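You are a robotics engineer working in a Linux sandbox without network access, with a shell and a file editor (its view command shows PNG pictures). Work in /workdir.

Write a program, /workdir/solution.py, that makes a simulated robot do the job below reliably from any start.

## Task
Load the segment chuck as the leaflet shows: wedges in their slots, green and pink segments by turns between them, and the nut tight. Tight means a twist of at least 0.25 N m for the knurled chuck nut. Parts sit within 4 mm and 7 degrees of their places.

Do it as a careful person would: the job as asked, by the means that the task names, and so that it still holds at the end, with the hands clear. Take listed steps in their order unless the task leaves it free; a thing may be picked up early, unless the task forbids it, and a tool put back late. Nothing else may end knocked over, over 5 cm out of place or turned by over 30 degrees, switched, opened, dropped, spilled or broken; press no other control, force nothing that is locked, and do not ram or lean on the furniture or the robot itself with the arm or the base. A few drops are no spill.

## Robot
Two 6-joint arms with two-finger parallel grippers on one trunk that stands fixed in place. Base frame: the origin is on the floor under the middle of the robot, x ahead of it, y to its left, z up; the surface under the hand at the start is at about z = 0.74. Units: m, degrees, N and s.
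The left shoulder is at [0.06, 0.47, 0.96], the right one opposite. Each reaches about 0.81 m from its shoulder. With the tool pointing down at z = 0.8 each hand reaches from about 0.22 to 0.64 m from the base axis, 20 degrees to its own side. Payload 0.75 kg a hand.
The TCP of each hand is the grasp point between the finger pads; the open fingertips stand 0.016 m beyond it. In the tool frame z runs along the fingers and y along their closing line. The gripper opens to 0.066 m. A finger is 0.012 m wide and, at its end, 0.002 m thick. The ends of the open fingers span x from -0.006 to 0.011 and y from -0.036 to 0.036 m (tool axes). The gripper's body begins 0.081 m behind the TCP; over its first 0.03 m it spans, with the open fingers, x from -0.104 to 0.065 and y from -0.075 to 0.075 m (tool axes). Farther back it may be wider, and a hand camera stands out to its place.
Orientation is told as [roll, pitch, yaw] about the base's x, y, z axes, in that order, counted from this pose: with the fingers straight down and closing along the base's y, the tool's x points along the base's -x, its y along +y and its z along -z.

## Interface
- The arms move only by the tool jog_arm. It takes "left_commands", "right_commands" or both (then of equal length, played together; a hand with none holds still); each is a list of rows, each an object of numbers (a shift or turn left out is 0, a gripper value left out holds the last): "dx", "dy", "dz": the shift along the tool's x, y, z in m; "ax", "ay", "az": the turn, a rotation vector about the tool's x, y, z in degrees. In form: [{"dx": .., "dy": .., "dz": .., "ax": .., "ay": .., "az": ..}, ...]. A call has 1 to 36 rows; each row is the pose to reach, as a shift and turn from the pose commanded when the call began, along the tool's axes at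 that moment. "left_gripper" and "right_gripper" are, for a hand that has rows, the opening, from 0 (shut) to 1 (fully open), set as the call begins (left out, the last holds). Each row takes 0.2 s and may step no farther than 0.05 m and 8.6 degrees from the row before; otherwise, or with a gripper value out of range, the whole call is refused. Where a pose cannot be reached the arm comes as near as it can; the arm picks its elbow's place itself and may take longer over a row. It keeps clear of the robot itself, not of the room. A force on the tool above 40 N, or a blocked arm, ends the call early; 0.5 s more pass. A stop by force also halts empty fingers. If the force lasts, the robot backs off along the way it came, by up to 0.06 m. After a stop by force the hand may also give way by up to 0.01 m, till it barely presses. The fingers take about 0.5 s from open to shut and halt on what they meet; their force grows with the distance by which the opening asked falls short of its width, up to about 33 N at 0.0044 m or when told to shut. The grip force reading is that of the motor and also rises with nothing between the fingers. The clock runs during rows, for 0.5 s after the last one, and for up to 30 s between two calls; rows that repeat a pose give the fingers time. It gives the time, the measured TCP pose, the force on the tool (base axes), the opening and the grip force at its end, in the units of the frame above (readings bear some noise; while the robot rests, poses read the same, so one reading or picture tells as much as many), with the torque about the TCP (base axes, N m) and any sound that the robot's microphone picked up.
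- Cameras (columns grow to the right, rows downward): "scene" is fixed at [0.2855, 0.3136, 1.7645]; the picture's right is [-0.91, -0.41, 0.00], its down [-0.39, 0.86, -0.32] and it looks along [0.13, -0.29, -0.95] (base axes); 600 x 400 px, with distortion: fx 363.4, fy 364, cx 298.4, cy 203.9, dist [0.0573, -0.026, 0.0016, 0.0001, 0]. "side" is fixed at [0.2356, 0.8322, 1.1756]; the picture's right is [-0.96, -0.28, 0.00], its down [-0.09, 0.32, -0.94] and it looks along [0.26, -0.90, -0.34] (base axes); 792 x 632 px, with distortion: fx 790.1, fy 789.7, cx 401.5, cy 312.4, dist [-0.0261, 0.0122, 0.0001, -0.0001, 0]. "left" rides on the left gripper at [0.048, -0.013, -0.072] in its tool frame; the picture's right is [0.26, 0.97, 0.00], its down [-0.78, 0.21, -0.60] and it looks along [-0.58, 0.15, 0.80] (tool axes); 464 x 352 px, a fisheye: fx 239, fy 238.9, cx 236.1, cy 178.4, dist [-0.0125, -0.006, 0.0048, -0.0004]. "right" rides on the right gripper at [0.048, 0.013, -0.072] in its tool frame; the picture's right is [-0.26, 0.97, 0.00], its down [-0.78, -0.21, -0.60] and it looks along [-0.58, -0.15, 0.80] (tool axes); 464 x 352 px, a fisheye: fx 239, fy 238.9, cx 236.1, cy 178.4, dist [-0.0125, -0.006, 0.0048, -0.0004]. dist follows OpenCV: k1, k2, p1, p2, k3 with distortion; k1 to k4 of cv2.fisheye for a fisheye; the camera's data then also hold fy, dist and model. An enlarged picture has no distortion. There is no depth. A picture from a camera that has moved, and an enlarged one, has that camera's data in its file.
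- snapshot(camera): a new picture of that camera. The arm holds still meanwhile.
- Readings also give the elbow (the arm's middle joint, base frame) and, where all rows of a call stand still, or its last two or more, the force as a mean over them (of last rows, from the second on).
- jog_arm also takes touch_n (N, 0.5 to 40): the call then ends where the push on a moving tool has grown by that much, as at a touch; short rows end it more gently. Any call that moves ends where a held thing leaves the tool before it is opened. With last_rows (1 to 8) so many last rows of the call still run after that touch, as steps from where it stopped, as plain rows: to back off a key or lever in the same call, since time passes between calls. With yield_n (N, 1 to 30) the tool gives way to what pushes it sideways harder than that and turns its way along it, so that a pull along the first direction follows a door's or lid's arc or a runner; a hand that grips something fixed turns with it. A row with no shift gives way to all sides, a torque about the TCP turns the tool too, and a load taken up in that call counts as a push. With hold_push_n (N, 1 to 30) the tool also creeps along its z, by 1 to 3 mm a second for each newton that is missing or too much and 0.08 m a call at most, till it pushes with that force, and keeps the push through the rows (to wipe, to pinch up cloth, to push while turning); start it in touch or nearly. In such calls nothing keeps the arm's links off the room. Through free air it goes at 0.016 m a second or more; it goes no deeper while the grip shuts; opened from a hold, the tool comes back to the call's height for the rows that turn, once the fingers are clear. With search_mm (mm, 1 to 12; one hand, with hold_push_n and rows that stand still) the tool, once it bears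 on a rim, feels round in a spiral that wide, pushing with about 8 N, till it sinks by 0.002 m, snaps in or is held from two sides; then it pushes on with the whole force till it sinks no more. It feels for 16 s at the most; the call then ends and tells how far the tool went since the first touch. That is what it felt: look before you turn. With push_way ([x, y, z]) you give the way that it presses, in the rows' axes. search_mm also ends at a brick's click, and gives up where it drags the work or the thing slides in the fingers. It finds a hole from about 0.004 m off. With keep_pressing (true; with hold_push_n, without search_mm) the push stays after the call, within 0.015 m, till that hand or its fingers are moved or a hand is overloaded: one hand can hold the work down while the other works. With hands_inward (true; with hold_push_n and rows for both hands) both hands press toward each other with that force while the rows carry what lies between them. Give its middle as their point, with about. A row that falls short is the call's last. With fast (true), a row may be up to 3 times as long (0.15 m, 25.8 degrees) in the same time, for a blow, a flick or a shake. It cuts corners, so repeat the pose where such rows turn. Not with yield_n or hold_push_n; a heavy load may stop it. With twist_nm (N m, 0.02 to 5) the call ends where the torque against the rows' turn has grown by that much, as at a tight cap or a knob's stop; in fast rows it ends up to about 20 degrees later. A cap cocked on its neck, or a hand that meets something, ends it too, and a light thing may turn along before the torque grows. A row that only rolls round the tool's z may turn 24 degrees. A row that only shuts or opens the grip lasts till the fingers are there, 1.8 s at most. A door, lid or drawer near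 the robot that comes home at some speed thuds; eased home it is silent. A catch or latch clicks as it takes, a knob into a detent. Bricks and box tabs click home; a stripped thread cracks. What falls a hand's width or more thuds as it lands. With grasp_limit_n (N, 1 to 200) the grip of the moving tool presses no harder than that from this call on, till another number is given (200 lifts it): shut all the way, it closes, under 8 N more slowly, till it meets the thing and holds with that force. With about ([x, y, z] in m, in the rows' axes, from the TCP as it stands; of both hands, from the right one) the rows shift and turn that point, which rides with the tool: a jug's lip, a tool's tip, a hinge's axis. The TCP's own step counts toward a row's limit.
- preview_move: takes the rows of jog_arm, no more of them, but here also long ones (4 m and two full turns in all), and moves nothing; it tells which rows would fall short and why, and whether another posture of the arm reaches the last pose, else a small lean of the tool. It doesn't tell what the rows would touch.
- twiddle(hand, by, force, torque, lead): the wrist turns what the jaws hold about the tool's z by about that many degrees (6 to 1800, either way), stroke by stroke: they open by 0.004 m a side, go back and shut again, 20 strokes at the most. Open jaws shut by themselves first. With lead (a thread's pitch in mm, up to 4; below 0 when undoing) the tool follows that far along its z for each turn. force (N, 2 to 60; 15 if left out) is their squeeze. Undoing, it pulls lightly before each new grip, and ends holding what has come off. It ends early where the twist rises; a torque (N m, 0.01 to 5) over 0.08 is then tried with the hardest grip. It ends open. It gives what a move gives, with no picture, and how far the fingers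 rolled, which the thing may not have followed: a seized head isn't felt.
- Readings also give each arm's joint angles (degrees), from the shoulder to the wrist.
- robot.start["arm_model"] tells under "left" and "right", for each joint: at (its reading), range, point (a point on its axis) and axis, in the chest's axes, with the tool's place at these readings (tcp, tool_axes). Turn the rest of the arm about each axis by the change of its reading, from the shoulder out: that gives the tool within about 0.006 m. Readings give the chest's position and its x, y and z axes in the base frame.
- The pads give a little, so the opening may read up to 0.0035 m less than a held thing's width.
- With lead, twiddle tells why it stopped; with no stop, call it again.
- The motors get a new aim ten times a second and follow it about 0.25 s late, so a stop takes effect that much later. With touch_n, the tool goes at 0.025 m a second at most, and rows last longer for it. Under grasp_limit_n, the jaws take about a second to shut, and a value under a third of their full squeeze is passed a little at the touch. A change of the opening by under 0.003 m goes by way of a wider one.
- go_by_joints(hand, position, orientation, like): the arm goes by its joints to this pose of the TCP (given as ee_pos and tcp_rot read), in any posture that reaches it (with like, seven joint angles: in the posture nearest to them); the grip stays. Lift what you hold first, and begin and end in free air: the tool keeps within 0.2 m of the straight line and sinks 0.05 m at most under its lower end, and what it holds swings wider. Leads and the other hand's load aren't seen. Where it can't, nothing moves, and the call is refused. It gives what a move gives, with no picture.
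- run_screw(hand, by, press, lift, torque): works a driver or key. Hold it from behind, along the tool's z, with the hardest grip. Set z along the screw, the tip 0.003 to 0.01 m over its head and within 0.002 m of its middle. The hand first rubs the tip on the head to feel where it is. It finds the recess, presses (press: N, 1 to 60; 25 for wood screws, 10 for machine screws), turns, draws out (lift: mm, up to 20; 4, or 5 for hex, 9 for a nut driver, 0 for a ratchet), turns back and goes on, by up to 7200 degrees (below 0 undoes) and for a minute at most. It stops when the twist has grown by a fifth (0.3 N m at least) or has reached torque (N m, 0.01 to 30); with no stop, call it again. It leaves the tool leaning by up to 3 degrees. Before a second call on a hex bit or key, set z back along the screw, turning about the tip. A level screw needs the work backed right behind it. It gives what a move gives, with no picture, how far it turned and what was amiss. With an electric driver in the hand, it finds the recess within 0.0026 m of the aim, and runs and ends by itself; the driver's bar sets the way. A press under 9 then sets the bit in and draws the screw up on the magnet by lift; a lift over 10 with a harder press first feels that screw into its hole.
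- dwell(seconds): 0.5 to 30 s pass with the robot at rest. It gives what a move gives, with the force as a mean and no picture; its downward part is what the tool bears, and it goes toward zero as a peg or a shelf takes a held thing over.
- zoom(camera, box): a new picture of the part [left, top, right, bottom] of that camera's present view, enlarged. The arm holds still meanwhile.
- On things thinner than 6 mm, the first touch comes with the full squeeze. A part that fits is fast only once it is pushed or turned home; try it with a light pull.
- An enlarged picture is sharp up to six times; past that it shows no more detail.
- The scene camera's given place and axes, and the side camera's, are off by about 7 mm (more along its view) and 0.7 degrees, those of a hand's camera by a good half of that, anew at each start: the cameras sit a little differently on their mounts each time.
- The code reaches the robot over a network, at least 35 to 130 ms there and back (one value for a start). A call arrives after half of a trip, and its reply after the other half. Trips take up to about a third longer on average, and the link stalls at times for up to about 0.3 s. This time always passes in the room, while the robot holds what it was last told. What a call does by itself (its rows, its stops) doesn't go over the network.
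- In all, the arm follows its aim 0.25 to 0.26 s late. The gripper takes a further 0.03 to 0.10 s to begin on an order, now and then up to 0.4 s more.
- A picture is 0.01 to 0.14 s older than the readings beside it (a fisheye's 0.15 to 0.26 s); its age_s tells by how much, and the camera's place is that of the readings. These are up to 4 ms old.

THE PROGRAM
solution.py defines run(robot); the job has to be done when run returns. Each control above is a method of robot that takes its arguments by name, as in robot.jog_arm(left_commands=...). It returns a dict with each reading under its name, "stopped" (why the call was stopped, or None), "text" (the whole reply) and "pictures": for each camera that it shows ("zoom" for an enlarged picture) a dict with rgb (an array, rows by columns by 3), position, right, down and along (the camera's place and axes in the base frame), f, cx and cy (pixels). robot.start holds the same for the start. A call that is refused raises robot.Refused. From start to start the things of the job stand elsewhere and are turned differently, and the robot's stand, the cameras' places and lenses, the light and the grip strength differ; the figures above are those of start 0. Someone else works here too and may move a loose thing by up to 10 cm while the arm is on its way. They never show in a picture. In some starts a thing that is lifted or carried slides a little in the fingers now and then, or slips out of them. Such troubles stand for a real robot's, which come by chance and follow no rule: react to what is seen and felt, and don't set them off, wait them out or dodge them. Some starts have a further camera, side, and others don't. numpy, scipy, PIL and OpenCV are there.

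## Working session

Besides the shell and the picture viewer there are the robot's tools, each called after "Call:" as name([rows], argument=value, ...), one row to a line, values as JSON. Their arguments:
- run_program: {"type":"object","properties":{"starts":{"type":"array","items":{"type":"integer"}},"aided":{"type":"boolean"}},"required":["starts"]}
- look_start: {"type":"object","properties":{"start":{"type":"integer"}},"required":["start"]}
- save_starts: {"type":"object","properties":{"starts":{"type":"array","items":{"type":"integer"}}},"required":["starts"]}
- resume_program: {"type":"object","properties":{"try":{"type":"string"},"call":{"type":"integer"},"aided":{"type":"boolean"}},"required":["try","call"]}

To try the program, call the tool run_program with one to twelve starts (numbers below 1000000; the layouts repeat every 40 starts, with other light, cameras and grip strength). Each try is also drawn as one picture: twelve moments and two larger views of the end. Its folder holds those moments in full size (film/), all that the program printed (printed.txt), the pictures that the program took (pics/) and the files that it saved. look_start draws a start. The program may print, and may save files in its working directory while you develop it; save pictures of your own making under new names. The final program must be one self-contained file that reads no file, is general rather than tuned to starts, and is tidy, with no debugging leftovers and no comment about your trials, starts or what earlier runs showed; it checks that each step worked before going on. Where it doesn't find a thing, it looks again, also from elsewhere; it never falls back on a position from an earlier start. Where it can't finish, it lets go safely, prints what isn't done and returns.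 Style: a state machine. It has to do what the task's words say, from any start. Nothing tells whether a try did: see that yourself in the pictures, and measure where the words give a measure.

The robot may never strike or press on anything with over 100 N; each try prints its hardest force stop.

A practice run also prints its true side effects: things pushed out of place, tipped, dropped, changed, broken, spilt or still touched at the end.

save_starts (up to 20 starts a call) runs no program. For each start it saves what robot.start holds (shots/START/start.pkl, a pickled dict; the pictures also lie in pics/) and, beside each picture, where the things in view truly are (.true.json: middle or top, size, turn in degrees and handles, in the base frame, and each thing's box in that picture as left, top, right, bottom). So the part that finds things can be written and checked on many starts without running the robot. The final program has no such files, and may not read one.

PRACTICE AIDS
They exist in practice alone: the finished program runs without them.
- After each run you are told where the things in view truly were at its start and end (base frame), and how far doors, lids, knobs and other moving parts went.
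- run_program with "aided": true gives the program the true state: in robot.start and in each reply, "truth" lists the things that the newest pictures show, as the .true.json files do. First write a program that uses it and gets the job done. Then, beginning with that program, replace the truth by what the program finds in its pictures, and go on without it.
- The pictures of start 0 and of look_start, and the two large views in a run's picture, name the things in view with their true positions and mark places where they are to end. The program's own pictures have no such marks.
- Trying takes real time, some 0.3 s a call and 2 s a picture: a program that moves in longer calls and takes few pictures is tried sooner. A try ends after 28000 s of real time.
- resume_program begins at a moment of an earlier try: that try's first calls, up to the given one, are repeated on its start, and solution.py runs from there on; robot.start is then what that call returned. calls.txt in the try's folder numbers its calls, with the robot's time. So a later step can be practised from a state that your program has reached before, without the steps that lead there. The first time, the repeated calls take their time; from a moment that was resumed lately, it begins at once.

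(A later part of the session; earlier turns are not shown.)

```bash
cd /workdir; cat src/f_bench.py src/g_look.py
```

```text
# ---------------------------------------------------------------- the bench and the hand on it

ORDER = ["wedge"] * 6 + ["green"] * 3 + ["pink"] * 3 + ["plate", "collar", "nut"]
ROUND = ("plate", "collar", "nut")
WEDGE_TOP = FLOOR + HEIGHT["wedge"]
HUB_TOP = WEDGE_TOP + HEIGHT["plate"]
COLLAR_TOP = HUB_TOP + HEIGHT["collar"]
LEVELS = {"plate": WEDGE_TOP, "collar": HUB_TOP, "nut": COLLAR_TOP}

# A place has a pose in the chuck's frame and a way in. The part's foot is first held at the height "hover",
# then lowered to "gate", both at the radial offset "aside" where it has more room, and only there brought over
# its place. On its way down from there it passes ledges on which it may catch.
Place = namedtuple("Place", "pose aside hover gate ledges")


def round_pose(radius, angle):
    return pose(heading(angle) * radius + UP * FLOOR, rot(UP * angle))


PLACES = {("slot", k): Place(round_pose(0.0643, k * 60 * DEG), -0.004, 0.047, 0.0325, [STAR_TOP]) for k in range(6)}
PLACES.update({("pocket", k): Place(round_pose(0.0784, (k + 0.5) * 60 * DEG), 0.004, 0.056, 0.042,
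                                    [RIM_TOP - MM, STAR_TOP]) for k in range(6)})
PLACES.update({(kind, 0): Place(pose(UP * z), 0.0, 0.110, 0.099, [STUD_TOP - MM]) for kind, z in LEVELS.items()})


class Bench:
    """What is known of the table and of the things on it."""

    def __init__(self):
        self.chuck = None
        self.leaflet = None
        self.edge = None      # x of the table's near edge
        self.loose = []
        self.seated = {}
        self.lane = []        # the chuck along the way that it is to be slid
        self.mishaps = []     # tool poses at which something has gone wrong

    def bodies(self, without=None):
        return [body for body in [self.chuck, *self.seated.values(), *self.loose] if body and body is not without]

    def obstacles(self, without=None):
        return self.bodies(without) + [self.leaflet] * bool(self.leaflet)

    def missing(self):
        return Counter(ORDER) - Counter(body.kind for body in self.bodies())

    def stands_free(self, part):
        """Whether a part stands upright on the table."""
        beside = not self.chuck or norm((part.middle - self.chuck.middle)[:2]) > CHUCK_RADIUS + 0.005
        return beside and part.T[2, 2] > np.cos(8 * DEG) and part.T[2, 3] < TABLE_Z + 0.008

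    def add(self, part):
        place = self.chuck and self.place_of(part)
        if place:
            self.seated[place] = part
        else:
            self.loose.append(part)

    def move_chuck(self, T):
        """Puts the chuck, and what it holds, at a pose, unless it is about there."""
        if not self.chuck:
            self.chuck = Body("chuck", T)
        step = difference(self.chuck.T, T)
        if norm(step[:3]) > 2.5 * MM or norm(step[3:]) > 2 * DEG:
            motion = T @ inverse(self.chuck.T)
            for body in [self.chuck, *self.seated.values()]:
                body.T = motion @ body.T

    def place_pose(self, place):
        """The pose of a part in its place; a segment's is midway between the wedges as they lie."""
        T = self.chuck.T @ PLACES[place].pose
        beside = [self.seated.get(("slot", (place[1] + n) % 6)) for n in (0, 1)]
        if place[0] == "pocket" and all(beside):
            offsets = [difference(self.place_pose(("slot", (place[1] + n) % 6)), wedge.T)
                       for n, wedge in enumerate(beside)]
            T = T @ pose((0, np.mean([step[1] + 0.012 * step[5] for step in offsets]), 0))
        return T

    def place_of(self, part):
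        """The place that a part sits in, if any."""
        places = [place for place, body in self.seated.items() if body is part] or self.free_places(part.kind)
        for place in places:
            step = difference(self.chuck.T @ PLACES[place].pose @ pose(part.shape.middle),
                              part.T @ pose(part.shape.middle))
            if part.kind == "nut":
                step[2] -= np.clip(step[2], 0, STUD_TOP - COLLAR_TOP)
            tilt = np.arccos(min(part.T[2, 2], 1)) if part.kind in ROUND else norm(step[3:])
            if norm(step[:3]) < 3.5 * MM and tilt < 5 * DEG:
                return place
        return None

    def next_kind(self):
        missing = list(ORDER)
        for body in self.seated.values():
            missing.remove(body.kind)
        return missing[0] if missing else None

    def free_places(self, kind):
        if kind in ROUND:
            return [(kind, 0)]
        if kind == "wedge":
            return [("slot", k) for k in range(6) if ("slot", k) not in self.seated]
        taken = [(k, body.kind) for (name, k), body in self.seated.items() if name == "pocket"]
        return [("pocket", k) for k in range(6) if ("pocket", k) not in self.seated
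                and all(((k - other) % 2 == 0) == (kind == colour) for other, colour in taken)]

    def shyness(self, tools):
        """A cost for tool poses that are like those at which something has gone wrong."""
        return sum(5 * np.exp(-norm(tools[:, :3, 3] - T[:3, 3]) / 0.02 - norm(tools[:, :3, 2] - T[:3, 2]) / 0.25)
                   for T in self.mishaps)

    def room(self, points, without=None):
        """Each point's distance from the nearest thing or edge of the table."""
        gaps = [body.distance(points) for body in self.obstacles(without) + self.lane]
        return np.min(gaps + [points[:, 0] - self.edge], 0)


def box_points(x, y, z):
    """Points on the lower face and the sides of a box in the tool frame."""
    axes = [np.linspace(a, b, int((b - a) / 0.013) + 2) for a, b in (x, y, z)]
    points = np.array(list(itertools.product(*axes)))
    return points[np.isin(points[:, 0], x) | np.isin(points[:, 1], y) | (points[:, 2] == z[1])]


HAND_BODY = np.concatenate([box_points((-0.025, 0.025), (-0.079, 0.079), (-0.100, -0.075)),
                            box_points((-0.040, 0.024), (-0.033, 0.033), (-0.190, -0.110)),
                            box_points((-0.115, -0.045), (-0.028, 0.028), (-0.120, -0.098)),
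                            box_points((0.040, 0.071), (-0.030, 0.030), (-0.090, -0.066))])


def finger_points(side):
    outlines = [finger_outline(side, rise * MM) for rise in (0, 3, 6, 10, 15, 21, 28, 36, 44, 52, 60)]
    middles = [(outline + np.roll(outline, 1, 0)) / 2 for outline in outlines]
    root = box_points((-0.030, 0.031), (0.004, 0.036), (-0.070, -0.044)) * (1, side, 1)
    return np.concatenate(outlines + middles + [root])


FINGER_POINTS = {side: finger_points(side) for side in (-1, 1)}


def hand_points(gap):
    return np.concatenate([FINGER_POINTS[side] + (0, side * gap / 2, 0) for side in (-1, 1)] + [HAND_BODY])


def clearance(tools, points, obstacles, enough=0.04):
    """For each tool pose, how far these points of the tool stay from the obstacles, and from the table."""
    placed = np.einsum("nij,pj->npi", tools[:, :3, :3], points) + tools[:, None, :3, 3]
    gaps = np.full(placed.shape[:2], enough)
    for body in obstacles:
        near = norm(placed - body.middle) < body.shape.radius + enough
        near &= placed[..., 2] < apply(body.T, body.shape.corners)[:, 2].max() + enough
        if near.any():
            gaps[near] = np.minimum(gaps[near], body.distance(placed[near]))
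    return gaps.min(1), placed[..., 2].min(1) - TABLE_Z


# ---------------------------------------------------------------- looking with a hand's camera

SEEN = 0.45        # the share of a body's edges that must be found for it to count as seen
SMALL = ("wedge", "collar", "nut")
CLOSE_IN, WIDE_IN = (3.5, 3, 2.5, 2.5), (9, 7, 5, 3.5, 2.5, 2.5)
LOOSE_SPREAD = spread((4 * MM, 4 * MM, 0.3 * MM), (0.3 * DEG, 0.3 * DEG, 5 * DEG))
SEATED_SPREAD = spread((0.5 * MM, 0.5 * MM, 0.2 * MM), (0.2 * DEG, 0.2 * DEG, 0.7 * DEG))
LET_GO_SPREAD = spread((1.5 * MM, 1.5 * MM, 1.0 * MM), (DEG, DEG, 2 * DEG))
NUT_SPREAD = spread((0.3 * MM, 0.3 * MM, 1.5 * MM), (0.3 * DEG, 0.3 * DEG, 0))


def total(fit):
    return fit.support @ fit.counts


def measure_load(arm, bench, view):
    """Finds how the held part sits in the fingers, and gives the share of its edges that was found.

    A picture tells a small part's tilt less well than the grip did, so that tilt is kept until the part slides.
    """
    back = inverse(arm.mount)
    others = [body.at(inverse(arm.camera) @ body.T) for body in bench.bodies()]
    last = arm.hold if arm.glimpse is None else arm.glimpse
    pad = apply(inverse(last), PAD)

    def fit_from(T, reaches):
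        return fit_edges(view, pose(), FIXED, [arm.load.at(T)], [spread(1.5 * MM, 3 * DEG, pad)], others, reaches)

    best = max((fit_from(back @ last, reaches) for reaches in (CLOSE_IN, WIDE_IN)), key=lambda fit: fit.support[0])
    if best.support[0] < 0.7:
        for angle in np.array([0, -7, 7, -15, 15, -25, 25]) * DEG:
            T = back @ pose(PAD, rot(Y * angle)) @ pose(-PAD) @ last
            shifts = grid((0.012, 0.002, 0.016), 0.002) @ back[:3, :3].T
            start = inverse(search_shift(view, pose(), [arm.load.at(T)], others, shifts, 2.0)[0]) @ T
            best = max(best, fit_from(start, STEP_DOWN), key=lambda fit: fit.support[0])
    if best.support[0] > SEEN:
        seen = arm.mount @ best.bodies[0].T
        slid = max(norm(apply(seen, pad) - PAD) / MM, norm(difference(last, seen)[3:]) / (1.3 * DEG))
        if slid > (4 if arm.glimpse is None else 1.3):
            arm.hold = seen @ inverse(last) @ arm.hold
        arm.glimpse = seen
        if arm.load.kind in SMALL:
            room = spread(0.8 * MM, np.array([0.8, 0.35, 1.0]) * DEG, pad, arm.hold[:3, :3].T)
            seen = arm.mount @ fit_edges(view, pose(), FIXED, best.bodies, [room], others, CLOSE_IN,
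                                         [pose(), back @ arm.hold]).bodies[0].T
        arm.load = arm.load.at(seen)
    return best.support[0]


def leeway(bench, body, focus):
    """The spread of a body's pose."""
    if body is bench.chuck:
        return FIXED
    if body in bench.loose:
        return LOOSE_SPREAD if bench.stands_free(body) else spread(1.5 * MM, 1.5 * DEG, body.shape.middle)
    return NUT_SPREAD if body.kind == "nut" else LET_GO_SPREAD if body is focus else SEATED_SPREAD


def look(arm, bench, focus=None, view=None):
    """Learns from one picture where the hand and the focus truly are; tells whether they showed as expected."""
    view = view or arm.picture()
    if arm.load:
        if measure_load(arm, bench, view) < SEEN:
            return False
        view.riders.append(arm.load.at(inverse(arm.mount) @ arm.load.T))
    camera, room = arm.camera, arm.camera_spread()
    bodies = [body for body in bench.bodies() if body is focus or norm(body.middle - camera[:3, 3]) < 0.4
              and view.shows(view.project(apply(inverse(camera) @ body.T, body.shape.corners)), 0).any()]
    if not bodies:
        return False
    spreads = [leeway(bench, body, focus) for body in bodies]
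    distance = norm((focus or bodies[0]).middle - camera[:3, 3])
    width = 3 * norm(room[:2] + distance * np.array([room[4], -room[3]])).max() + (7 if focus in bench.loose else 3) * MM
    shifts = grid((width, width, 0), width / 10) @ camera[:3, :3].T
    anchors = [camera] + [body.T for body in bodies]
    starts = search_shift(view, camera, bodies, [], shifts, 2.0, 1 if width < 0.016 else 3)
    fit = max((fit_edges(view, start, room, bodies, spreads, reaches=WIDE_IN, anchors=anchors)
               for start in [camera] + starts), key=total)
    seen = (fit.support > SEEN) & (fit.counts >= 8)
    if fit.counts[seen].sum() < 0.4 * fit.counts.sum() or not seen.any():
        return False
    proof = [body is focus or focus is bench.chuck and body not in bench.loose for body in bodies]
    if focus and fit.counts[seen & proof].sum() <= 0.5 * fit.counts[proof].sum():
        return False
    arm.learn(fit)
    for body, found, good, count in zip(bodies, fit.bodies, seen, fit.counts):
        if good and body is not bench.chuck and (body is focus or count >= 40 and body not in bench.loose):
            body.T = found.T
    return True
```

```bash
cd /workdir; cat src/h_plan.py
```

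```text
# ---------------------------------------------------------------- planning

PAD = np.array([0.003, 0.0, 0.013])     # the point of the tool that goes to a grip's contact point
SEGMENT_GRIPS = [(X, 0.026, [(0, 0, 66, 0), (0, 0, 56, 0.6), (0, 9, 66, 1), (0, -9, 66, 1), (0, 0, 42, 2)]),
                 (Y, 0.064, [(6, 0, 66, 9), (2, 0, 45, 9)])]
AROUND = [heading(np.array(angle * DEG)) for angle in range(0, 180, 15)]

# For each kind: closing axis, width along it, and contact points (mm) with what each costs.
GRIPS = {
    "wedge": [(Y, 0.022, [(3, 0, 18.5, 0), (3, 0, 22, 0.4), (-6, 0, 21, 1.5), (12, 0, 21, 1.5), (3, 0, 12, 0.3)]),
              (X, 0.051, [(0, 0, 14, 2), (0, 0, 20, 2.2)])],
    "green": SEGMENT_GRIPS,
    "pink": SEGMENT_GRIPS,
    "plate": [(axis, 0.038, [(0, 0, 14, 0), (0, 0, 17, 0.3)]) for axis in AROUND],
    "collar": [(axis, 0.030, [(0, 0, 4.8, 0), (0, 0, 6.3, 0.5), (0, 0, 7.5, 1)]) for axis in AROUND],
    "nut": [(axis, 0.0424, [(0, 0, 9, 0)]) for axis in AROUND],
    "chuck": [(axis, 0.008, [(*axis[:2] * radius, 26, 0) for radius in (96, -96)]) for axis in AROUND],
}
SKEWS = [(yaw, tilt) for yaw in (-24, -12, 0, 12, 24) for tilt in (-20, -10, 0, 10, 20) if yaw or tilt]
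MOST_LEAN = 56 * DEG
RELAY_COST = 9.0
UPRIGHT_REACH = 0.545                   # within this of its shoulder a hand can stand upright over the nut
NEAREST = 0.345                         # a hand that pulls the chuck nearer would meet the robot's stand

Grasps = namedtuple("Grasps", "tools widths costs contacts")
Pick = namedtuple("Pick", "cost arm part tool width place")


@lru_cache(None)
def all_grasps(kind):
    """Tool poses in the part's frame."""
    found = []
    pad = PAD * (0, 0, 1) if kind == "nut" else PAD
    for axis, width, contacts in GRIPS[kind]:
        for (*contact, cost), angle, flip in itertools.product(contacts, np.arange(0, 360, 8) * DEG, (1, -1)):
            z = rot(axis * angle) @ -UP
            R = np.c_[np.cross(axis * flip, z), axis * flip, z]
            found.append((pose(np.array(contact) * MM - R @ pad, R), width, cost, np.array(contact) * MM))
    return Grasps(*map(np.array, zip(*found)))


def subset(grasps, keep):
    return Grasps(*(column[keep] for column in grasps))


def grasps_from_above(kind, T):
    """The grasps of a part at this pose that come from above and close about level."""
    grasps = all_grasps(kind)
    heights = T[2, :3] @ grasps.tools[:, :3, :3]
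    return subset(grasps, (heights[:, 2] < -np.cos(MOST_LEAN)) & (abs(heights[:, 1]) < 0.6))


def skewed(grasps, T):
    """Grasps a little askew to the part's faces; they reach farther but only serve to fetch it nearer."""
    grasps = subset(grasps, (grasps.costs < 0.5) & (grasps.widths < 0.03))
    found = []
    for (tool, width, cost, contact), (yaw, tilt) in itertools.product(zip(*grasps), SKEWS):
        R = rot(T[2, :3] * yaw * DEG) @ rot(np.cross(T[2, :3], tool[:3, 1]) * tilt * DEG)
        found.append((pose(contact - R @ contact, R) @ tool, width + 0.012, 4 + (abs(yaw) + abs(tilt)) / 4, contact))
    return [Grasps(*map(np.array, zip(*found)))] if found else []


def squared(kind, hold):
    """A hold after the fingers have turned the part's faces square to them."""
    if kind in ROUND:
        return hold
    closing = hold[:3, 1]
    axis = max((X, -X, Y, -Y), key=lambda axis: axis @ closing)
    R = Rotation.align_vectors([axis], [closing])[0].as_matrix()
    return pose(apply(hold, PAD) - R @ hold[:3, :3] @ PAD, R @ hold[:3, :3])


def effort(arm, tools):
    """The cost of these tool poses for the arm, obstacles aside."""
    lean = np.arccos(np.clip(-tools[..., 2, 2], -1, 1))
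    return arm.strain(tools) + np.where(lean < MOST_LEAN + 8 * DEG, (lean / (28 * DEG)) ** 2, np.inf)


def opening(width):
    return np.minimum(width + 0.018, OPEN)


def with_crowding(costs, tools, gaps, obstacles, own=None):
    """The costs, raised where the hand would come close to something."""
    costs = costs.copy()
    gaps = np.broadcast_to(gaps, costs.shape)
    for gap in np.unique(gaps):
        test = np.isfinite(costs) & (gaps == gap)
        if test.any():
            points = hand_points(gap)
            free, height = clearance(tools[test], points, obstacles, 0.02)
            fits = (free > 1.5 * MM) & (height > 1.2 * MM)
            if own is not None:
                fits &= clearance(tools[test], points, [own], 0.002)[0] > 0.5 * MM
            costs[test] += np.where(fits, 3 * np.exp(-abs(free) / (4 * MM)), np.inf)
    return costs


def taking_costs(bench, arm, part, grasps):
    tools = part.T @ grasps.tools
    return with_crowding(grasps.costs + effort(arm, tools) + bench.shyness(tools), tools, opening(grasps.widths),
                         bench.obstacles(part), part)


def place_poses(bench, place):
    """The poses that a part may have at the place."""
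    T = bench.place_pose(place)
    turns = np.arange(0, 360, 15) * DEG if place[0] in ROUND else [0]
    return np.array([T @ pose(R=rot(UP * turn)) for turn in turns])


def seating_costs(bench, arm, place, holds, widths):
    """For each hold (tool pose in the part's frame), the least cost of seating, and the part's pose for it."""
    poses = place_poses(bench, place)
    tools = poses[:, None] @ holds
    rise = PLACES[place].hover - PLACES[place].pose[2, 3]
    costs = effort(arm, tools) + arm.strain(shifted(tools, UP * rise))
    if place[0] == "nut":
        costs += np.where(tools[..., 2, 2] < -np.cos(4 * DEG), 1 + arm.solve(tools)[0][..., 5] / np.pi, np.inf) * 3
    best = costs.argmin(0), np.arange(len(holds))
    obstacles = [] if place[0] in ROUND else bench.obstacles()
    return with_crowding(costs[best], tools[best], widths + 0.008, obstacles), poses[best[0]]


class Staging:
    """Upright poses for a part on free stretches of the table, and what it costs to bring it on from each."""

    def __init__(self, bench, arms, part):
        self.bench, self.part = bench, part
        spots = grid((0.21, 0.42, 0), 0.03) + (0.45, 0, TABLE_Z + 0.01)
        room = bench.room(spots, part) - norm(part.shape.corners[:, :2]).max()
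        yaws = [0] if part.kind in ROUND else np.arange(0, 360, 20) * DEG
        self.poses = np.array([flat_pose(x, y, yaw) for x, y, _ in spots[room > 0.022] for yaw in yaws])
        self.cramp = np.repeat(3 * np.exp(-room[room > 0.022] / 0.025), len(yaws))
        self.onward = []
        self.checked = set()
        if bench.lane:
            far = np.min([norm(self.poses[:, :2, 3] - arm.chain.shoulder[:2]) for arm in arms], 0)
            self.dead_ends = (np.maximum(abs(far - 0.4) - 0.06, 0) / 0.05) ** 2
        else:
            self.dead_ends = 40 + 100 * norm(self.poses[:, :2, 3] - bench.chuck.T[:2, 3])
            grasps = grasps_from_above(part.kind, pose())
            for arm in arms:
                costs = grasps.costs + np.min([seating_costs(bench, arm, place, grasps.tools, grasps.widths)[0]
                                               for place in bench.free_places(part.kind)], 0)
                best = np.argsort(costs)[:80]
                tools = self.poses[:, None] @ grasps.tools[best]
                self.onward.append((tools, opening(grasps.widths[best]), effort(arm, tools) + costs[best]))
        self.values = np.min([self.dead_ends] + [costs.min(1) for _, _, costs in self.onward], 0)

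    def value(self, i):
        """The cost of going on from one pose, now with a view to what stands round it."""
        if i not in self.checked:
            self.checked.add(i)
            self.values[i] = self.dead_ends[i]
            for tools, gaps, costs in self.onward:
                best = np.argsort(costs[i])[:16]
                crowded = with_crowding(costs[i, best], tools[i, best], gaps[best], self.bench.obstacles(self.part))
                self.values[i] = min(self.values[i], crowded.min())
        return self.values[i]

    def best(self, arm, hold, width, limit=np.inf):
        """The least cost, under a limit, of setting the part down in this hold and going on, and the pose for it."""
        tools = self.poses @ hold
        costs = self.cramp + effort(arm, tools) + self.bench.shyness(tools) + 3 * norm((self.poses - self.part.T)[:, :2, 3])
        found = np.inf, None
        for i in np.argsort(costs + self.values)[:200]:
            if costs[i] + self.values[i] < min(limit, found[0]):
                cost = with_crowding(costs[[i]], tools[[i]], width + 0.012, self.bench.obstacles(self.part))[0]
                if np.isfinite(cost) and cost + self.value(i) < found[0]:
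                    found = cost + self.value(i), self.poses[i]
        return found


def cheapest(picks):
    return min((pick for pick in picks if pick and np.isfinite(pick.cost)), key=lambda pick: pick.cost, default=None)


def direct_picks(bench, arms, parts, places):
    """The cheapest pick for each pair of a part and a place."""
    picks = {}
    upright = grasps_from_above(parts[0].kind, pose())
    for arm in arms:
        seating = [seating_costs(bench, arm, place, upright.tools, upright.widths)[0] for place in places]
        useful = np.isfinite(seating).any(0)
        if not useful.any():
            continue
        grasps = subset(upright, useful)
        for i, part in enumerate(parts):
            level = abs(grasps.tools[:, :3, 1] @ part.T[2, :3]) < 0.3
            taking = np.where(level, taking_costs(bench, arm, part, grasps), np.inf)
            for j, place in enumerate(places):
                costs = taking + seating[j][useful]
                best = costs.argmin()
                if costs[best] < (picks[i, j].cost if (i, j) in picks else np.inf):
                    picks[i, j] = Pick(costs[best], arm, part, grasps.tools[best], grasps.widths[best], place)
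    return picks


def relay_pick(bench, arms, part):
    """The cheapest pick that brings the part to a better spot on the table."""
    staging = Staging(bench, arms, part)
    square = grasps_from_above(part.kind, part.T)
    best = Pick(np.inf, *[None] * 5)
    for grasps in [square] + skewed(square, part.T):
        grasps = subset(grasps, grasps.tools[:, 2, 2] < -np.cos(MOST_LEAN + 8 * DEG))
        for arm in arms if best.cost > 30 else []:
            taking = taking_costs(bench, arm, part, grasps) + RELAY_COST
            for i in np.argsort(taking)[:24]:
                if taking[i] < best.cost:
                    hold, width = grasps.tools[i], grasps.widths[i]
                    onward = staging.best(arm, squared(part.kind, hold), width, best.cost - taking[i])[0]
                    best = cheapest([best, Pick(taking[i] + onward, arm, part, hold, width, None)]) or best
    return cheapest([best])


def stray_pick(bench, arms, part):
    """The same for a part that has fallen; one that is alike at both ends may be stood on either."""
    poses = [part.T]
    if part.kind not in ("plate", "nut"):
        poses.append(part.T @ pose(UP * HEIGHT[part.kind], rot(X * np.pi)))
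    found = []
    for T in poses:
        part.T = T
        found.append((relay_pick(bench, arms, part), T))
    pick, part.T = min(found, key=lambda option: option[0].cost if option[0] else np.inf)
    return pick


def plan_pick(bench, arms, kind):
    """The next pick: parts are matched to places so that few need to be set down on the way."""
    parts = [part for part in bench.loose if part.kind == kind and bench.stands_free(part)]
    if not parts:
        return None
    places = bench.free_places(kind)
    picks = direct_picks(bench, arms, parts, places)
    costs = np.full((len(parts), len(places)), 2 * RELAY_COST)
    for pair, pick in picks.items():
        costs[pair] = min(pick.cost, costs[pair])
    choices = [slice(0, 6, 2), slice(1, 6, 2)] if kind == "green" and len(places) == 6 else [slice(None)]
    matches = [list(zip(rows, np.arange(len(places))[choice][columns]))
               for choice in choices for rows, columns in [linear_sum_assignment(costs[:, choice])]]
    pair = min(min(matches, key=lambda match: sum(costs[p] for p in match)), key=lambda p: costs[p])
    options = [picks.get(pair)]
    if costs[pair] >= 1.5 * RELAY_COST:
        options += list(picks.values()) + [relay_pick(bench, arms, part) for part in parts]
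    return cheapest(options)


def plan_drag(bench, arms):
    """Where to slide the empty chuck so that both arms reach into it, and the parts that are in the way."""
    here = bench.chuck.T[:3, 3]
    spots = here + grid((0.32, 0.24, 0), 0.01)
    spots = spots[spots[:, 0] > min(max(bench.edge + CHUCK_RADIUS - 0.022, NEAREST), here[0] - MM)]
    far = np.array([norm((spots - arm.chain.shoulder)[:, :2]) for arm in arms])
    costs = (np.maximum(far - 0.53, 0) ** 2).sum(0) / 0.05 ** 2 + 3 * norm(spots - here)
    costs += (np.maximum(bench.edge + CHUCK_RADIUS - spots[:, 0], 0) / 0.018) ** 2
    for nut in (part for part in bench.loose if part.kind == "nut"):
        nearer = np.argmin([norm(nut.middle - arm.chain.shoulder) for arm in arms])
        costs += (np.maximum(far[nearer] - UPRIGHT_REACH, 0) / 0.015) ** 2
    lanes = here + (spots - here) * np.linspace(0.08, 1, 12)[:, None, None]
    gaps = np.array([norm(lanes[..., None, :2] - apply(part.T, part.shape.corners)[::2, :2]).min(-1)
                     for part in bench.loose]) - CHUCK_RADIUS
    blocked = gaps.min(1) < 0.014
    costs += np.where(blocked, 2.5, 3 * np.exp(-abs(gaps[:, -1]) / 0.012)).sum(0)
    costs += np.where(bench.leaflet.distance(spots + UP * 0.005) > CHUCK_RADIUS + 0.02, 0, np.inf)
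    best = costs.argmin()
    if norm(spots[best] - here) < 0.025:
        return None, []
    return spots[best], [part for part, in_way in zip(bench.loose, blocked[:, best]) if in_way]


def drag_pick(bench, arms, spot):
    """The grasp of the rim, on its leading side, that serves both where the chuck stands and where it is to go."""
    chuck = bench.chuck
    way = spot - chuck.T[:3, 3]
    grasps = grasps_from_above("chuck", chuck.T)
    ahead = unit(grasps.contacts * (1, 1, 0)) @ (unit(way) @ chuck.T[:3, :3])
    grasps, ahead = subset(grasps, ahead > 0.9), ahead[ahead > 0.9]
    picks = []
    for arm in arms:
        lever = np.cross(chuck.T[:3, 3] - arm.chain.shoulder, unit(way))[2]
        costs = taking_costs(bench, arm, chuck, grasps) + 40 * (1 - ahead) + (lever / 0.25) ** 2
        for share in (0.5, 1):
            tools = shifted(chuck.T, way * share) @ grasps.tools
            costs = with_crowding(costs + arm.strain(tools), tools, opening(0.008), bench.obstacles(chuck))
        picks.append(Pick(costs.min(), arm, chuck, grasps.tools[costs.argmin()], 0.008, None))
    return cheapest(picks)


def route(arm, bench, goal):
    """Poses that lead up and across to over the goal. An empty hand passes over all things, a part goes low."""
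    start = arm.tool
    points = hand_points(arm.gap)
    if arm.load:
        points = np.r_[points, apply(arm.load.T, arm.load.shape.edges[::3, :3])]
    lowest = TABLE_Z + (0.02 if arm.load else 0.118)
    floors = [T[2, 3] + max(0, lowest - apply(T, points)[:, 2].min()) for T in (start, goal)]
    found = []
    for rise in np.arange(0, 0.2, 0.015):
        ends = [shifted(T, UP * (max(floor, min(floors) + rise) - T[2, 3])) for T, floor in zip((start, goal), floors)]
        across = np.array([arm.true_pose(q) for q in arm.line(*ends, 0.02)])
        free, low = clearance(across, points, bench.obstacles(), 0.02)
        found.append((min(free.min(), low.min()), ends))
        if found[-1][0] > 0.014:
            break
    above, over = max(found, key=lambda option: option[0])[1]
    return [above, over] if above[2, 3] > start[2, 3] + MM else [over]
```

```bash
cd /workdir; cat src/c_view.py src/i_find.py
```

```text
# ---------------------------------------------------------------- pictures and pose fitting

class View:
    """One picture, its lens, the camera's pose as told, and the bodies that ride with the camera."""

    def __init__(self, picture, riders=()):
        self.riders = list(riders)
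        self.rgb = np.ascontiguousarray(picture["rgb"])
        self.focus = np.array([picture["f"], picture.get("fy", picture["f"])])
        self.centre = np.array([picture["cx"], picture["cy"]])
        self.model = picture.get("model")
        self.k = picture.get("dist")
        self.size = np.array(self.rgb.shape[1::-1])
        u, _, vt = np.linalg.svd(np.array([picture["right"], picture["down"], picture["along"]]).T)
        self.told = pose(picture["position"], u @ vt)
        self.tones = cv2.GaussianBlur(np.sqrt(self.rgb.astype(np.float32) + 8), (0, 0), 0.6)

    def project(self, X):
        k = self.k
        if self.model == "fisheye":
            radius = norm(X[..., :2]) + 1e-12
            angle = np.arctan2(radius, X[..., 2])
            a2 = np.minimum(angle * angle, 2.5)
            x = X[..., :2] * (angle * (1 + a2 * (k[0] + a2 * (k[1] + a2 * (k[2] + a2 * k[3])))) / radius)[..., None]
        else:
            x = X[..., :2] / np.maximum(X[..., 2:], 1e-3)
            if self.model:
                a, b = x[..., 0], x[..., 1]
                r2 = np.minimum(a * a + b * b, 1.5)
                x = x * (1 + r2 * (k[0] + r2 * (k[1] + r2 * k[4])))[..., None] + np.stack(
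                    [2 * k[2] * a * b + k[3] * (r2 + 2 * a * a), k[2] * (r2 + 2 * b * b) + 2 * k[3] * a * b], -1)
        return x * self.focus + self.centre

    def rays(self, pixels):
        """Unit directions, in the camera's frame, of what these pixels show."""
        x = (pixels - self.centre) / self.focus
        for _ in range(6):
            if self.model == "fisheye":
                angle = norm(x)[..., None] + 1e-9
                rays = np.concatenate([x * np.sin(angle) / angle, np.cos(angle)], -1)
            else:
                rays = unit(np.concatenate([x, np.ones_like(x[..., :1])], -1))
            x = x + (pixels - self.project(rays)) / self.focus
        return rays

    def on_plane(self, camera, pixels, z):
        rays = self.rays(pixels) @ camera[:3, :3].T
        return camera[:3, 3] + rays * ((z - camera[2, 3]) / np.minimum(rays[..., 2:], -1e-3))

    def shows(self, pixels, border=3):
        inside = ((pixels > border) & (pixels < self.size - 1 - border)).all(-1)
        if self.model == "fisheye":
            inside &= norm((pixels - self.centre) / self.focus) < 0.98
        return inside

    def edge_candidates(self, pixels, normals, reach):
        """Offsets along each normal, and strengths, of the strongest edges near each pixel."""
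        offsets = np.arange(-reach - 1, reach + 1.1, 0.5)
        line = pixels[:, None] + offsets[None, :, None] * normals[:, None]
        aside = (normals[:, ::-1] * (-1, 1))[:, None]
        profile = sum(sample(self.tones, line + aside * n, cv2.INTER_CUBIC) for n in (-1.2, 0, 1.2)) / 3
        slope = norm(profile[:, 2:] - profile[:, :-2])
        before, here, after = slope[:, :-2], slope[:, 1:-1], slope[:, 2:]
        strength = np.where((here > before) & (here >= after), here, 0)
        place = offsets[2:-2] + 0.25 * (before - after) / np.minimum(before - 2 * here + after, -1e-6)
        best = np.argsort(-strength, 1)[:, :4]
        strength = np.take_along_axis(strength, best, 1)
        return np.where(strength > 0, np.take_along_axis(place, best, 1), 0), strength


def sample(image, pixels, method=cv2.INTER_LINEAR):
    """Values of an image at a grid (rows, columns, 2) of pixels."""
    return cv2.remap(image, pixels.astype(np.float32), None, method, borderMode=cv2.BORDER_REPLICATE)


def unhidden(points, eye, bodies, own=None):
    """Which of these points (base frame) no body hides from the eye."""
    free = np.ones(len(points), bool)
    sight = unit(points - eye)
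    for other in bodies:
        test = free & (norm(np.cross(sight, other.middle - eye)) < other.shape.radius + 2 * MM)
        if test.any():
            back = inverse(other.T)
            margin = -0.3 * MM if other is own else 1.2 * MM if other.kind == "finger" else 0.2 * MM
            free[test] = ~other.shape.hides(apply(back, points[test]), apply(back, eye), margin)
    return free


def visible_edges(view, camera, body, bodies):
    points, along, out = body.shape.facing_edges(apply(inverse(body.T), camera[:3, 3]))
    keep = view.shows(view.project(apply(inverse(camera) @ body.T, points)))
    others = [b for b in bodies if b is not body and not (b.kind == body.kind == "finger")]
    others += [b.at(camera @ b.T) for b in view.riders]
    keep[keep] = unhidden(apply(body.T, points[keep]), camera[:3, 3], [body] + others, body)
    return points[keep], along[keep], out[keep]


def image_normals(view, X, along):
    pixels = view.project(X)
    return pixels, unit(view.project(X + along * 1e-4) - pixels)[:, ::-1] * (1, -1)


Fit = namedtuple("Fit", "camera bodies support counts covariance")
STEP_DOWN = (7, 5, 3.5, 2.5, 2.5)
EDGE_FLOOR, EDGE_FULL = 0.12, 0.8


def fit_edges(view, camera, camera_spread, bodies, spreads, blockers=(), reaches=STEP_DOWN, anchors=None):
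    """Moves the camera and the bodies until their edges lie on the picture's.

    A spread is a matrix whose columns are the steps (see nudged) that count as one standard deviation
    from the anchor; the anchors are the camera's pose and the bodies' poses, the given ones by default.
    """
    anchors = anchors or [camera] + [b.T for b in bodies]
    spreads = [camera_spread] + list(spreads)
    poses = [camera] + [b.T for b in bodies]
    ends = np.cumsum([0] + [s.shape[1] for s in spreads])
    blocks = [slice(a, b) for a, b in zip(ends, ends[1:])]
    x = np.concatenate([np.linalg.pinv(s) @ difference(a, T) for s, a, T in zip(spreads, anchors, poses)])
    for turn, reach in enumerate(reaches):
        placed = [b.at(T) for b, T in zip(bodies, poses[1:])]
        if turn in (0, len(reaches) - 2):
            edges = [visible_edges(view, poses[0], b, placed + list(blockers)) for b in placed]
        matches = {}
        for i, (points, along, _) in enumerate(edges):
            if len(points):
                T = inverse(poses[0]) @ poses[i + 1]
                pixels, normals = image_normals(view, apply(T, points), along @ T[:3, :3].T)
                matches[i] = (points, pixels, normals, *view.edge_candidates(pixels, normals, reach))
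        support, counts = np.zeros(len(bodies)), np.zeros(len(bodies))
        for width in np.array([0.5, 0.4, 0.3]) * reach:
            H, g = np.eye(len(x)), -x.copy()
            for i, (points, pixels, normals, offsets, strength) in matches.items():
                T = inverse(poses[0]) @ poses[i + 1]
                X = apply(T, points)
                now = view.project(X)
                slope = np.stack([((view.project(X + e * 1e-5) - now) * normals).sum(1) for e in np.eye(3)], 1) / 1e-5
                miss = offsets - ((now - pixels) * normals).sum(1)[:, None]
                trust = np.clip((strength - EDGE_FLOOR) / (EDGE_FULL - EDGE_FLOOR), 0, 1)
                trust *= 0.5 + 0.5 * strength / (strength.max(1, keepdims=True) + 1e-9)
                weight = trust * np.exp(-0.5 * (miss / width) ** 2)
                support[i], counts[i] = np.sqrt(weight.max(1)).mean(), len(points)
                weight /= weight.sum(1, keepdims=True) + 0.15
                weight /= 4 * (0.3 + (0.4 * width) ** 2 + (0.2 * MM * norm(slope)[:, None]) ** 2)
                local = slope @ T[:3, :3]
                J = np.zeros((len(points), len(x)))
                J[:, blocks[0]] = -np.c_[slope, np.cross(X, slope)] @ spreads[0]
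                J[:, blocks[i + 1]] = np.c_[local, np.cross(points, local)] @ spreads[i + 1]
                H += J.T @ (J * weight.sum(1)[:, None])
                g += J.T @ (weight * miss).sum(1)
            step = np.linalg.solve(H, g)
            x += step
            poses = [nudged(T, s @ step[block]) for T, s, block in zip(poses, spreads, blocks)]
    covariance = camera_spread @ np.linalg.inv(H)[blocks[0], blocks[0]] @ camera_spread.T
    return Fit(poses[0], [b.at(T) for b, T in zip(bodies, poses[1:])], support, counts, covariance)


def spread(shift, turn, about=(0, 0, 0), axes=np.eye(3)):
    """A spread of so much shift and so much turn (a number or one for each axis) about a point."""
    S = np.kron(np.eye(2), axes) * np.r_[np.broadcast_to(shift, 3), np.broadcast_to(turn, 3)]
    S[:3, 3:] = np.cross(about, S[3:, 3:].T).T
    return S[:, abs(S).sum(0) > 0]


FIXED = np.zeros((6, 0))


def search_shift(view, camera, bodies, blockers, shifts, blur, count=1):
    """The camera's poses, of those shifted by the given steps, at which the most edges agree."""
    points, along = [], []
    for body in bodies:
        p, t, _ = visible_edges(view, camera, body, list(bodies) + list(blockers))
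        points.append(apply(inverse(camera) @ body.T, p))
        along.append(t @ (camera[:3, :3].T @ body.T[:3, :3]).T)
    points, along = np.concatenate(points), np.concatenate(along)
    if len(points) < 10:
        return [camera]
    stride = 1 + len(points) // 350
    points, along = points[::stride], along[::stride]
    normals = image_normals(view, points, along)[1]
    gx, gy = (cv2.Sobel(view.tones, -1, *d, scale=1 / 8) for d in ((1, 0), (0, 1)))
    field = np.dstack([(gx * gx - gy * gy).sum(2), (2 * gx * gy).sum(2)])
    field /= (norm(field) + 0.05)[..., None]
    field = cv2.GaussianBlur(field, (0, 0), blur)
    wanted = np.c_[normals[:, 0] ** 2 - normals[:, 1] ** 2, 2 * normals[:, 0] * normals[:, 1]]
    pixels = view.project(points[None] - (shifts @ camera[:3, :3])[:, None])
    scores = ((sample(field, pixels) * wanted).sum(2) * view.shows(pixels)).sum(1)
    found = []
    for _ in range(count):
        best = shifts[scores.argmax()]
        found.append(shifted(camera, best))
        scores[norm(shifts - best) < 0.3 * norm(shifts).max()] = -np.inf
    return found


def grid(half_widths, steps):
    axes = [np.arange(-round(w / s), round(w / s) + 1) * s
            for w, s in zip(np.broadcast_to(half_widths, 3), np.broadcast_to(steps, 3))]
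    return np.array(list(itertools.product(*axes)))


def find_mount(view, mount, gap):
    """The hand camera's true pose in the tool frame, from the outline of the fingers."""
    fingers = finger_bodies(np.eye(4), gap)
    shifts = grid(np.array([13, 13, 22]) * MM, np.array([1, 1, 2]) * MM) @ mount[:3, :3].T
    room = spread((3 * MM, 3 * MM, 5 * MM), 0.2 * DEG)
    fits = [fit_edges(view, start, room, fingers, [FIXED] * 2, reaches=(5, 4, 3, 2.5, 2.5),
                      anchors=[mount] + [finger.T for finger in fingers])
            for start in search_shift(view, mount, fingers, [], shifts, 1.5, 5)]
    return max(fits, key=lambda fit: fit.support.sum())


# ---------------------------------------------------------------- finding things by colour and outline

# For each colour: its hue, how narrowly that is taken, and the least strength that counts.
HUES = {"brass": (-80 * DEG, 1.4, 0.07), "green": (-152 * DEG, 1.2, 0.08), "red": (20 * DEG, 0.9, 0.04),
        "table": (145 * DEG, 1.4, 0.0)}
COLOUR = {"wedge": "brass", "green": "green", "pink": "red", "plate": "red",
          "chuck": "grey", "collar": "grey", "nut": "grey"}
FOUND = 0.62                            # the share of its edges that a new find must show
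SLIDING = (10 * MM, 10 * MM, 0.5 * MM), (0.5 * DEG, 0.5 * DEG, 10 * DEG)
TUMBLING = 12 * MM, 12 * DEG
SIDES = {"wedge": [(-0.13, 1, 0), (1, 0, 0)], "green": [(-1, 0, 0), (1, 0, 0), (-0.41, 1, 0)]}
SIDES["pink"] = SIDES["green"]          # the faces, besides its foot, that a part may come to lie on

Find = namedtuple("Find", "merit support body")


def top_view(robot):
    """The table from straight above, a millimetre a pixel, put together from enlarged scene pictures."""
    height, width = robot.start["pictures"]["scene"]["rgb"].shape[:2]
    rows, columns = np.mgrid[:880, :1360]
    points = np.dstack([1.0 - rows * MM, 0.68 - columns * MM, np.full(rows.shape, TABLE_Z)])
    colours, weights = 0.0, 1e-6
    for corner in itertools.product((0, 0.325, 0.65), repeat=2):
        box = np.r_[corner, np.add(corner, 0.35)] * (width, height, width, height)
        view = View(robot.zoom(camera="scene", box=[round(side) for side in box.tolist()])["pictures"]["zoom"])
        pixels = view.project(apply(inverse(view.told), points))
        weight = np.clip(np.minimum(pixels, view.size - 1 - pixels).min(-1), 0, 30)[..., None]
        colours, weights = colours + sample(view.rgb, pixels, cv2.INTER_CUBIC) * weight, weights + weight
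    eye = view.told[:3, 3]
    return View({"rgb": (colours / weights).astype(np.uint8), "f": (eye[2] - TABLE_Z) / MM, "cx": (0.68 - eye[1]) / MM,
                 "cy": (1.0 - eye[0]) / MM, "position": eye, "right": -Y, "down": -X, "along": -UP})


def local_mean(image, mask):
    sums = [cv2.blur(np.float32(values), (401, 401)) for values in (image * mask, mask)]
    return (sums[0] + 0.05 * sums[0].mean() / (sums[1].mean() + 1e-6)) / (sums[1] + 0.05)


def turns_with(down, kind):
    """The ways that a part may be turned with this direction of its own pointing down."""
    tilt = Rotation.align_vectors([-UP], [down])[0].as_matrix()
    alike = kind in ROUND and abs(down[2]) > 0.99
    return [rot(UP * yaw) @ tilt for yaw in ([0] if alike else np.arange(0, 360, 12) * DEG)]


def resting(kind, level=0.0):
    """The part's axes, and the height of its middle, for each way that it may lie on a level surface."""
    shape = SHAPES[kind]
    corners = np.r_[shape.corners, np.zeros((1, 3))]
    return [(R, level + ((shape.middle - corners) @ R[2]).max())
            for down in [-UP, *SIDES.get(kind, [])] for R in turns_with(unit(np.array(down)), kind)]


def tumbled(kind):
    """The same for a part that has fallen into the chuck, where it may lean any way."""
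    if kind in ROUND:
        downs = [rot(Y * tilt) @ -UP for tilt in np.arange(0, 91, 18) * DEG]
    else:
        downs = [heading(np.array(k * 2.4)) * np.sqrt(1 - z * z) - UP * z for k, z in enumerate(np.linspace(1, 0, 40))]
    return [(R, 0.03 + 0.6 * SHAPES[kind].radius) for down in downs for R in turns_with(down, kind)]


class Sight:
    """One picture, whose pixels vote by their colour for each kind of thing until a found thing covers them."""

    def __init__(self, view, camera):
        self.view, self.camera = view, camera
        rgb = cv2.GaussianBlur(view.rgb.astype(np.float32), (0, 0), 1.0)
        red, green, blue = np.log(rgb + 6).transpose(2, 0, 1)
        glare = np.clip(rgb.max(-1) / 40 - 5, 0, 1)
        depths = {}
        for colour, (hue, narrowness, least) in HUES.items():
            along = (red - green + 1j * (blue - green)) * np.complex64(np.exp(-1j * hue))
            depths[colour] = (along.real - narrowness * abs(along.imag)) * (1 + glare) - least
        cloth = depths.pop("table")
        plain = cloth > 0.6 * np.percentile(cloth, 85)
        light = green - local_mean(green, plain)
        things = np.clip(3 - 5 * cloth / np.maximum(local_mean(cloth, plain), 0.05) + 5 * np.maximum(light - 0.15, 0), -1, 1)
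        bare = cv2.morphologyEx(np.uint8((things < 0) & (light > -0.7)), cv2.MORPH_OPEN, np.ones((9, 9)))
        patches = cv2.connectedComponents(bare)[1]
        areas = np.bincount(patches.ravel()) * (np.arange(patches.max() + 1) > 0)
        self.table = (areas > 0.2 * areas.max())[patches]
        self.ground = self.hull([np.argwhere(self.table)[:, ::-1]])
        self.basin = np.zeros_like(self.ground)
        colours = {colour: np.clip(depth / 0.04, -1, 1) for colour, depth in depths.items()}
        coloured = np.max(list(colours.values()), 0)
        least = np.maximum(np.where(coloured > 0, -0.2, -1), glare * (things > 0) - 1).astype(np.float32)
        self.votes = {colour: np.maximum(votes, least) for colour, votes in colours.items()}
        self.votes["grey"] = np.minimum(things, -np.minimum(coloured, 0.2)) * self.ground
        self.votes["any"] = things * self.ground
        pixels = np.dstack(np.meshgrid(*map(np.arange, view.size)))
        self.silence(~(view.shows(pixels, -1) & view.rgb.any(-1)), self.votes)
        for rider in view.riders:
            self.cover(rider.at(camera @ rider.T))

    def hull(self, point_sets, size=None):
        mask = np.zeros((self.view.size if size is None else size)[::-1], np.float32)
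        for points in filter(len, point_sets):
            cv2.fillConvexPoly(mask, cv2.convexHull(points.round().astype(np.int32)), 1)
        return mask

    def pixels(self, points):
        return self.view.project(apply(inverse(self.camera), points))

    def outlines(self, body):
        pieces = [solid[2] for solid in body.shape.solids] + body.shape.rim
        return [self.pixels(apply(body.T, corners)) for corners in pieces]

    def silence(self, mask, colours):
        for colour in colours:
            self.votes[colour][mask] = 0

    def cover(self, body, margin=3, spare=()):
        """Silences a found body's colour within its outline, though not where the spared bodies lie on it."""
        mask = cv2.dilate(self.hull(self.outlines(body)), np.ones((2 * margin + 1,) * 2))
        spared = cv2.erode(self.hull([piece for other in spare for piece in self.outlines(other)]), np.ones((7, 7)))
        self.silence(mask > spared, [COLOUR[body.kind]] if body.kind in COLOUR else self.votes)

    def cover_known(self, bench):
        for body in bench.obstacles():
            self.cover(body, 10 if body is bench.leaflet else 3, bench.seated.values() if body is bench.chuck else ())
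        self.basin = cv2.dilate(self.hull(self.outlines(bench.chuck) if bench.chuck else []), np.ones((41, 41)))
        self.ground = np.maximum(self.ground, self.basin)

    def tally(self, body):
        """The sum of the votes within a body's outline, and the number of them."""
        votes = self.votes[COLOUR[body.kind]][self.hull(self.outlines(body)) > 0]
        return votes.sum(), np.count_nonzero(votes)

    def moved_to(self, body, pixel, height):
        return body.at(shifted(body.T, self.view.on_plane(self.camera, pixel, height) - body.middle))

    def slide(self, colour, body, reach):
        """The most votes that a body's outline gathers within so many of its sizes, and the body slid there."""
        outlines = self.outlines(body)
        low, high = np.concatenate(outlines).min(0), np.concatenate(outlines).max(0)
        scale = (high - low).max() / 64
        size, border = np.ceil((high - low) / scale).astype(int) + 1, round(64 * reach)
        window = cv2.warpAffine(self.votes[colour], np.c_[np.eye(2) * scale, low - border * scale],
                                (size + 2 * border).tolist(), flags=cv2.INTER_LINEAR | cv2.WARP_INVERSE_MAP)
        stencil = self.hull([(outline - low) / scale for outline in outlines], size)
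        _, most, _, place = cv2.minMaxLoc(cv2.matchTemplate(window, stencil, cv2.TM_CCORR))
        pixel = self.pixels(body.middle) + np.subtract(place, border) * scale
        return most * scale ** 2, self.moved_to(body, pixel, body.middle[2])

    def seeds(self, colour, radius):
        """Pixels in the thick of what is left of a colour, the best first."""
        size = radius * self.view.focus[0] / (self.camera[2, 3] - TABLE_Z)
        rest = self.ground.copy()
        while True:
            field = np.maximum(self.votes[colour], 0)
            for _ in range(2):
                field = cv2.blur(field, (round(2 * size),) * 2)
            _, most, _, seed = cv2.minMaxLoc(field * rest)
            if most < 0.3:
                return
            cv2.circle(rest, seed, round(2.5 * size), 0, -1)
            yield np.array(seed, float)

    def near_edge(self):
        """The x of the table's near edge, in a top view."""
        widths = self.table.sum(1)
        pixel = np.array([0, np.flatnonzero(widths >= 0.3 * widths.max()).max()])
        return self.view.on_plane(self.camera, pixel, TABLE_Z)[0]

    def find_leaflet(self):
        bodies = [Body("leaflet", flat_pose(0.7, 0, yaw)) for yaw in np.arange(-45, 46, 3) * DEG]
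        for reach in (0.8, 0.15, 0.08):
            counts, bodies = zip(*(self.slide("any", body, reach) for body in bodies))
        return bodies[np.argmax(counts)]

    def find_chuck(self, bench):
        """Looks for the chuck with the parts that it holds; tells whether it shows."""
        load = [part.at(inverse(bench.chuck.T) @ part.T) for part in bench.seated.values()]
        chuck = Body("chuck", flat_pose(0, 0, yaw_of(bench.chuck.T) if bench.chuck else 0))
        turns = np.arange(-180, 180, 6) * DEG if load else np.arange(-30, 30, 6) * DEG
        for seed in itertools.islice(self.seeds("any", 0.06), 3):
            chuck = self.moved_to(chuck, seed, chuck.middle[2])
            for reach in (0.4, 0.1):
                chuck = self.slide("any", chuck, reach)[1]
            poses = [chuck.T @ pose(R=rot(UP * turn)) for turn in turns]
            if load:
                agreement = [np.mean([self.votes_on_top(part.at(T @ part.T)) for part in load]) for T in poses]
                poses = [poses[np.argmax(agreement - 0.05 * abs(turns))]]
            support, T = max((self.fit_chuck(T, load) for T in poses), key=lambda found: found[0])
            if support > SEEN:
                bench.move_chuck(T)
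                return True
        return False

    def votes_on_top(self, part, others=()):
        top = part.shape.corners[part.shape.corners[:, 2] > HEIGHT[part.kind] - MM]
        points = apply(part.T, 0.7 * top + 0.3 * top.mean(0))
        votes = sample(self.votes[COLOUR[part.kind]], self.pixels(points)[None])[0]
        return (votes * unhidden(points, self.camera[:3, 3], others, part)).mean()

    def fit_chuck(self, T, load):
        back = inverse(self.camera)
        bodies = [Body("chuck", T)] + [part.at(T @ part.T) for part in load]
        room = spread((6 * MM, 6 * MM, 0), (0, 0, 5 * DEG), apply(back, T[:3, 3]), back[:3, :3])
        fit = fit_edges(self.view, self.camera, room, bodies, [FIXED] * len(bodies), reaches=WIDE_IN)
        return total(fit) / max(fit.counts.sum(), 60), self.camera @ inverse(fit.camera) @ T

    def doubts(self, bench):
        """The places whose parts do not show as they should."""
        parts = list(bench.seated.values())
        if not parts:
            return set()
        fit = fit_edges(self.view, self.camera, FIXED, parts, [SEATED_SPREAD] * len(parts), [bench.chuck], CLOSE_IN)
        return {place for place, part, support, count in zip(bench.seated, parts, fit.support, fit.counts)
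                if count >= 25 and (support < SEEN or self.votes_on_top(part, parts) < -0.5)}

    def guesses(self, kind, seed, lies):
        """The few unlike poses at which a part's outline best covers the colour round a seed."""
        slid = [self.slide(COLOUR[kind], self.moved_to(Body(kind, pose(R=R)), seed, TABLE_Z + height), 0.45)
                for R, height in lies]
        bodies = []
        for _, body in sorted(slid, key=lambda found: -found[0]):
            if len(bodies) < 4 + len(lies) // 80 and all(norm(difference(body.T, other.T)[3:]) > 25 * DEG
                                                         for other in bodies):
                bodies.append(self.slide(COLOUR[kind], body, 0.1)[1])
        return bodies


def try_guess(sights, bench, body, freedom):
    """Fits a guess to the first picture and holds it against the others; it must also rest on something."""
    gathered, supports = 0.0, []
    for i, sight in enumerate(sights):
        room = spread(*freedom, body.shape.middle, body.T[:3, :3].T) / (8 if i else 1)
        fit = fit_edges(sight.view, sight.camera, FIXED, [body], [room], bench.bodies(),
                        STEP_DOWN if i else (9, 9) + WIDE_IN)
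        votes, count = sight.tally(fit.bodies[0])
        if fit.counts[0] >= 15:
            body = fit.bodies[0]
            gathered += votes
            supports.append(fit.support[0] if votes > 0.3 * count else 0)
    points = apply(body.T, np.r_[body.shape.corners, body.shape.edges[:, :3]])
    gap = min([points[:, 2].min() - TABLE_Z] + [other.distance(points).min() for other in bench.bodies()])
    support = np.mean(supports) if supports and min(supports) > SEEN and abs(gap) < 7 * MM else 0
    return Find(gathered * support ** 3, support, body)


def find_parts(sights, bench):
    """Adds the missing parts that these pictures show to the bench; gives the points that want a closer look.

    One picture will do for a part that stands on the table; any other is taken only from two.
    """
    for sight in sights:
        sight.cover_known(bench)
    hints = []
    for kind, first in itertools.product(("plate", "green", "pink", "wedge", "green", "nut", "collar"), sights):
        order = sorted(sights, key=lambda sight: sight is not first)
        for seed in itertools.islice(first.seeds(COLOUR[kind], 0.35 * SHAPES[kind].radius), 4 + bench.missing()[kind]):
            if not bench.missing()[kind]:
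                break
            trials = [(resting(kind), SLIDING, 1.15)]
            if len(sights) > 1 and first.basin[int(seed[1]), int(seed[0])]:
                trials += [(resting(kind, LEVELS.get(kind, FLOOR)), SLIDING, 1.15), (tumbled(kind), TUMBLING, 1.0)]
            find = max(((try_guess(order, bench, body, freedom), favour) for lies, freedom, favour in trials
                        for body in first.guesses(kind, seed, lies)), key=lambda pair: pair[0].merit * pair[1])[0]
            if find.support > FOUND and (len(sights) > 1 or bench.stands_free(find.body)):
                bench.add(find.body)
                for sight in sights:
                    sight.cover(find.body)
            else:
                hints.append((kind, first.view.on_plane(first.camera, seed, TABLE_Z + 0.03)))
    points = []
    for kind, point in hints:
        if bench.missing()[kind] and all(norm(point - other) > 0.07 for other in points):
            points.append(point)
    return points
```

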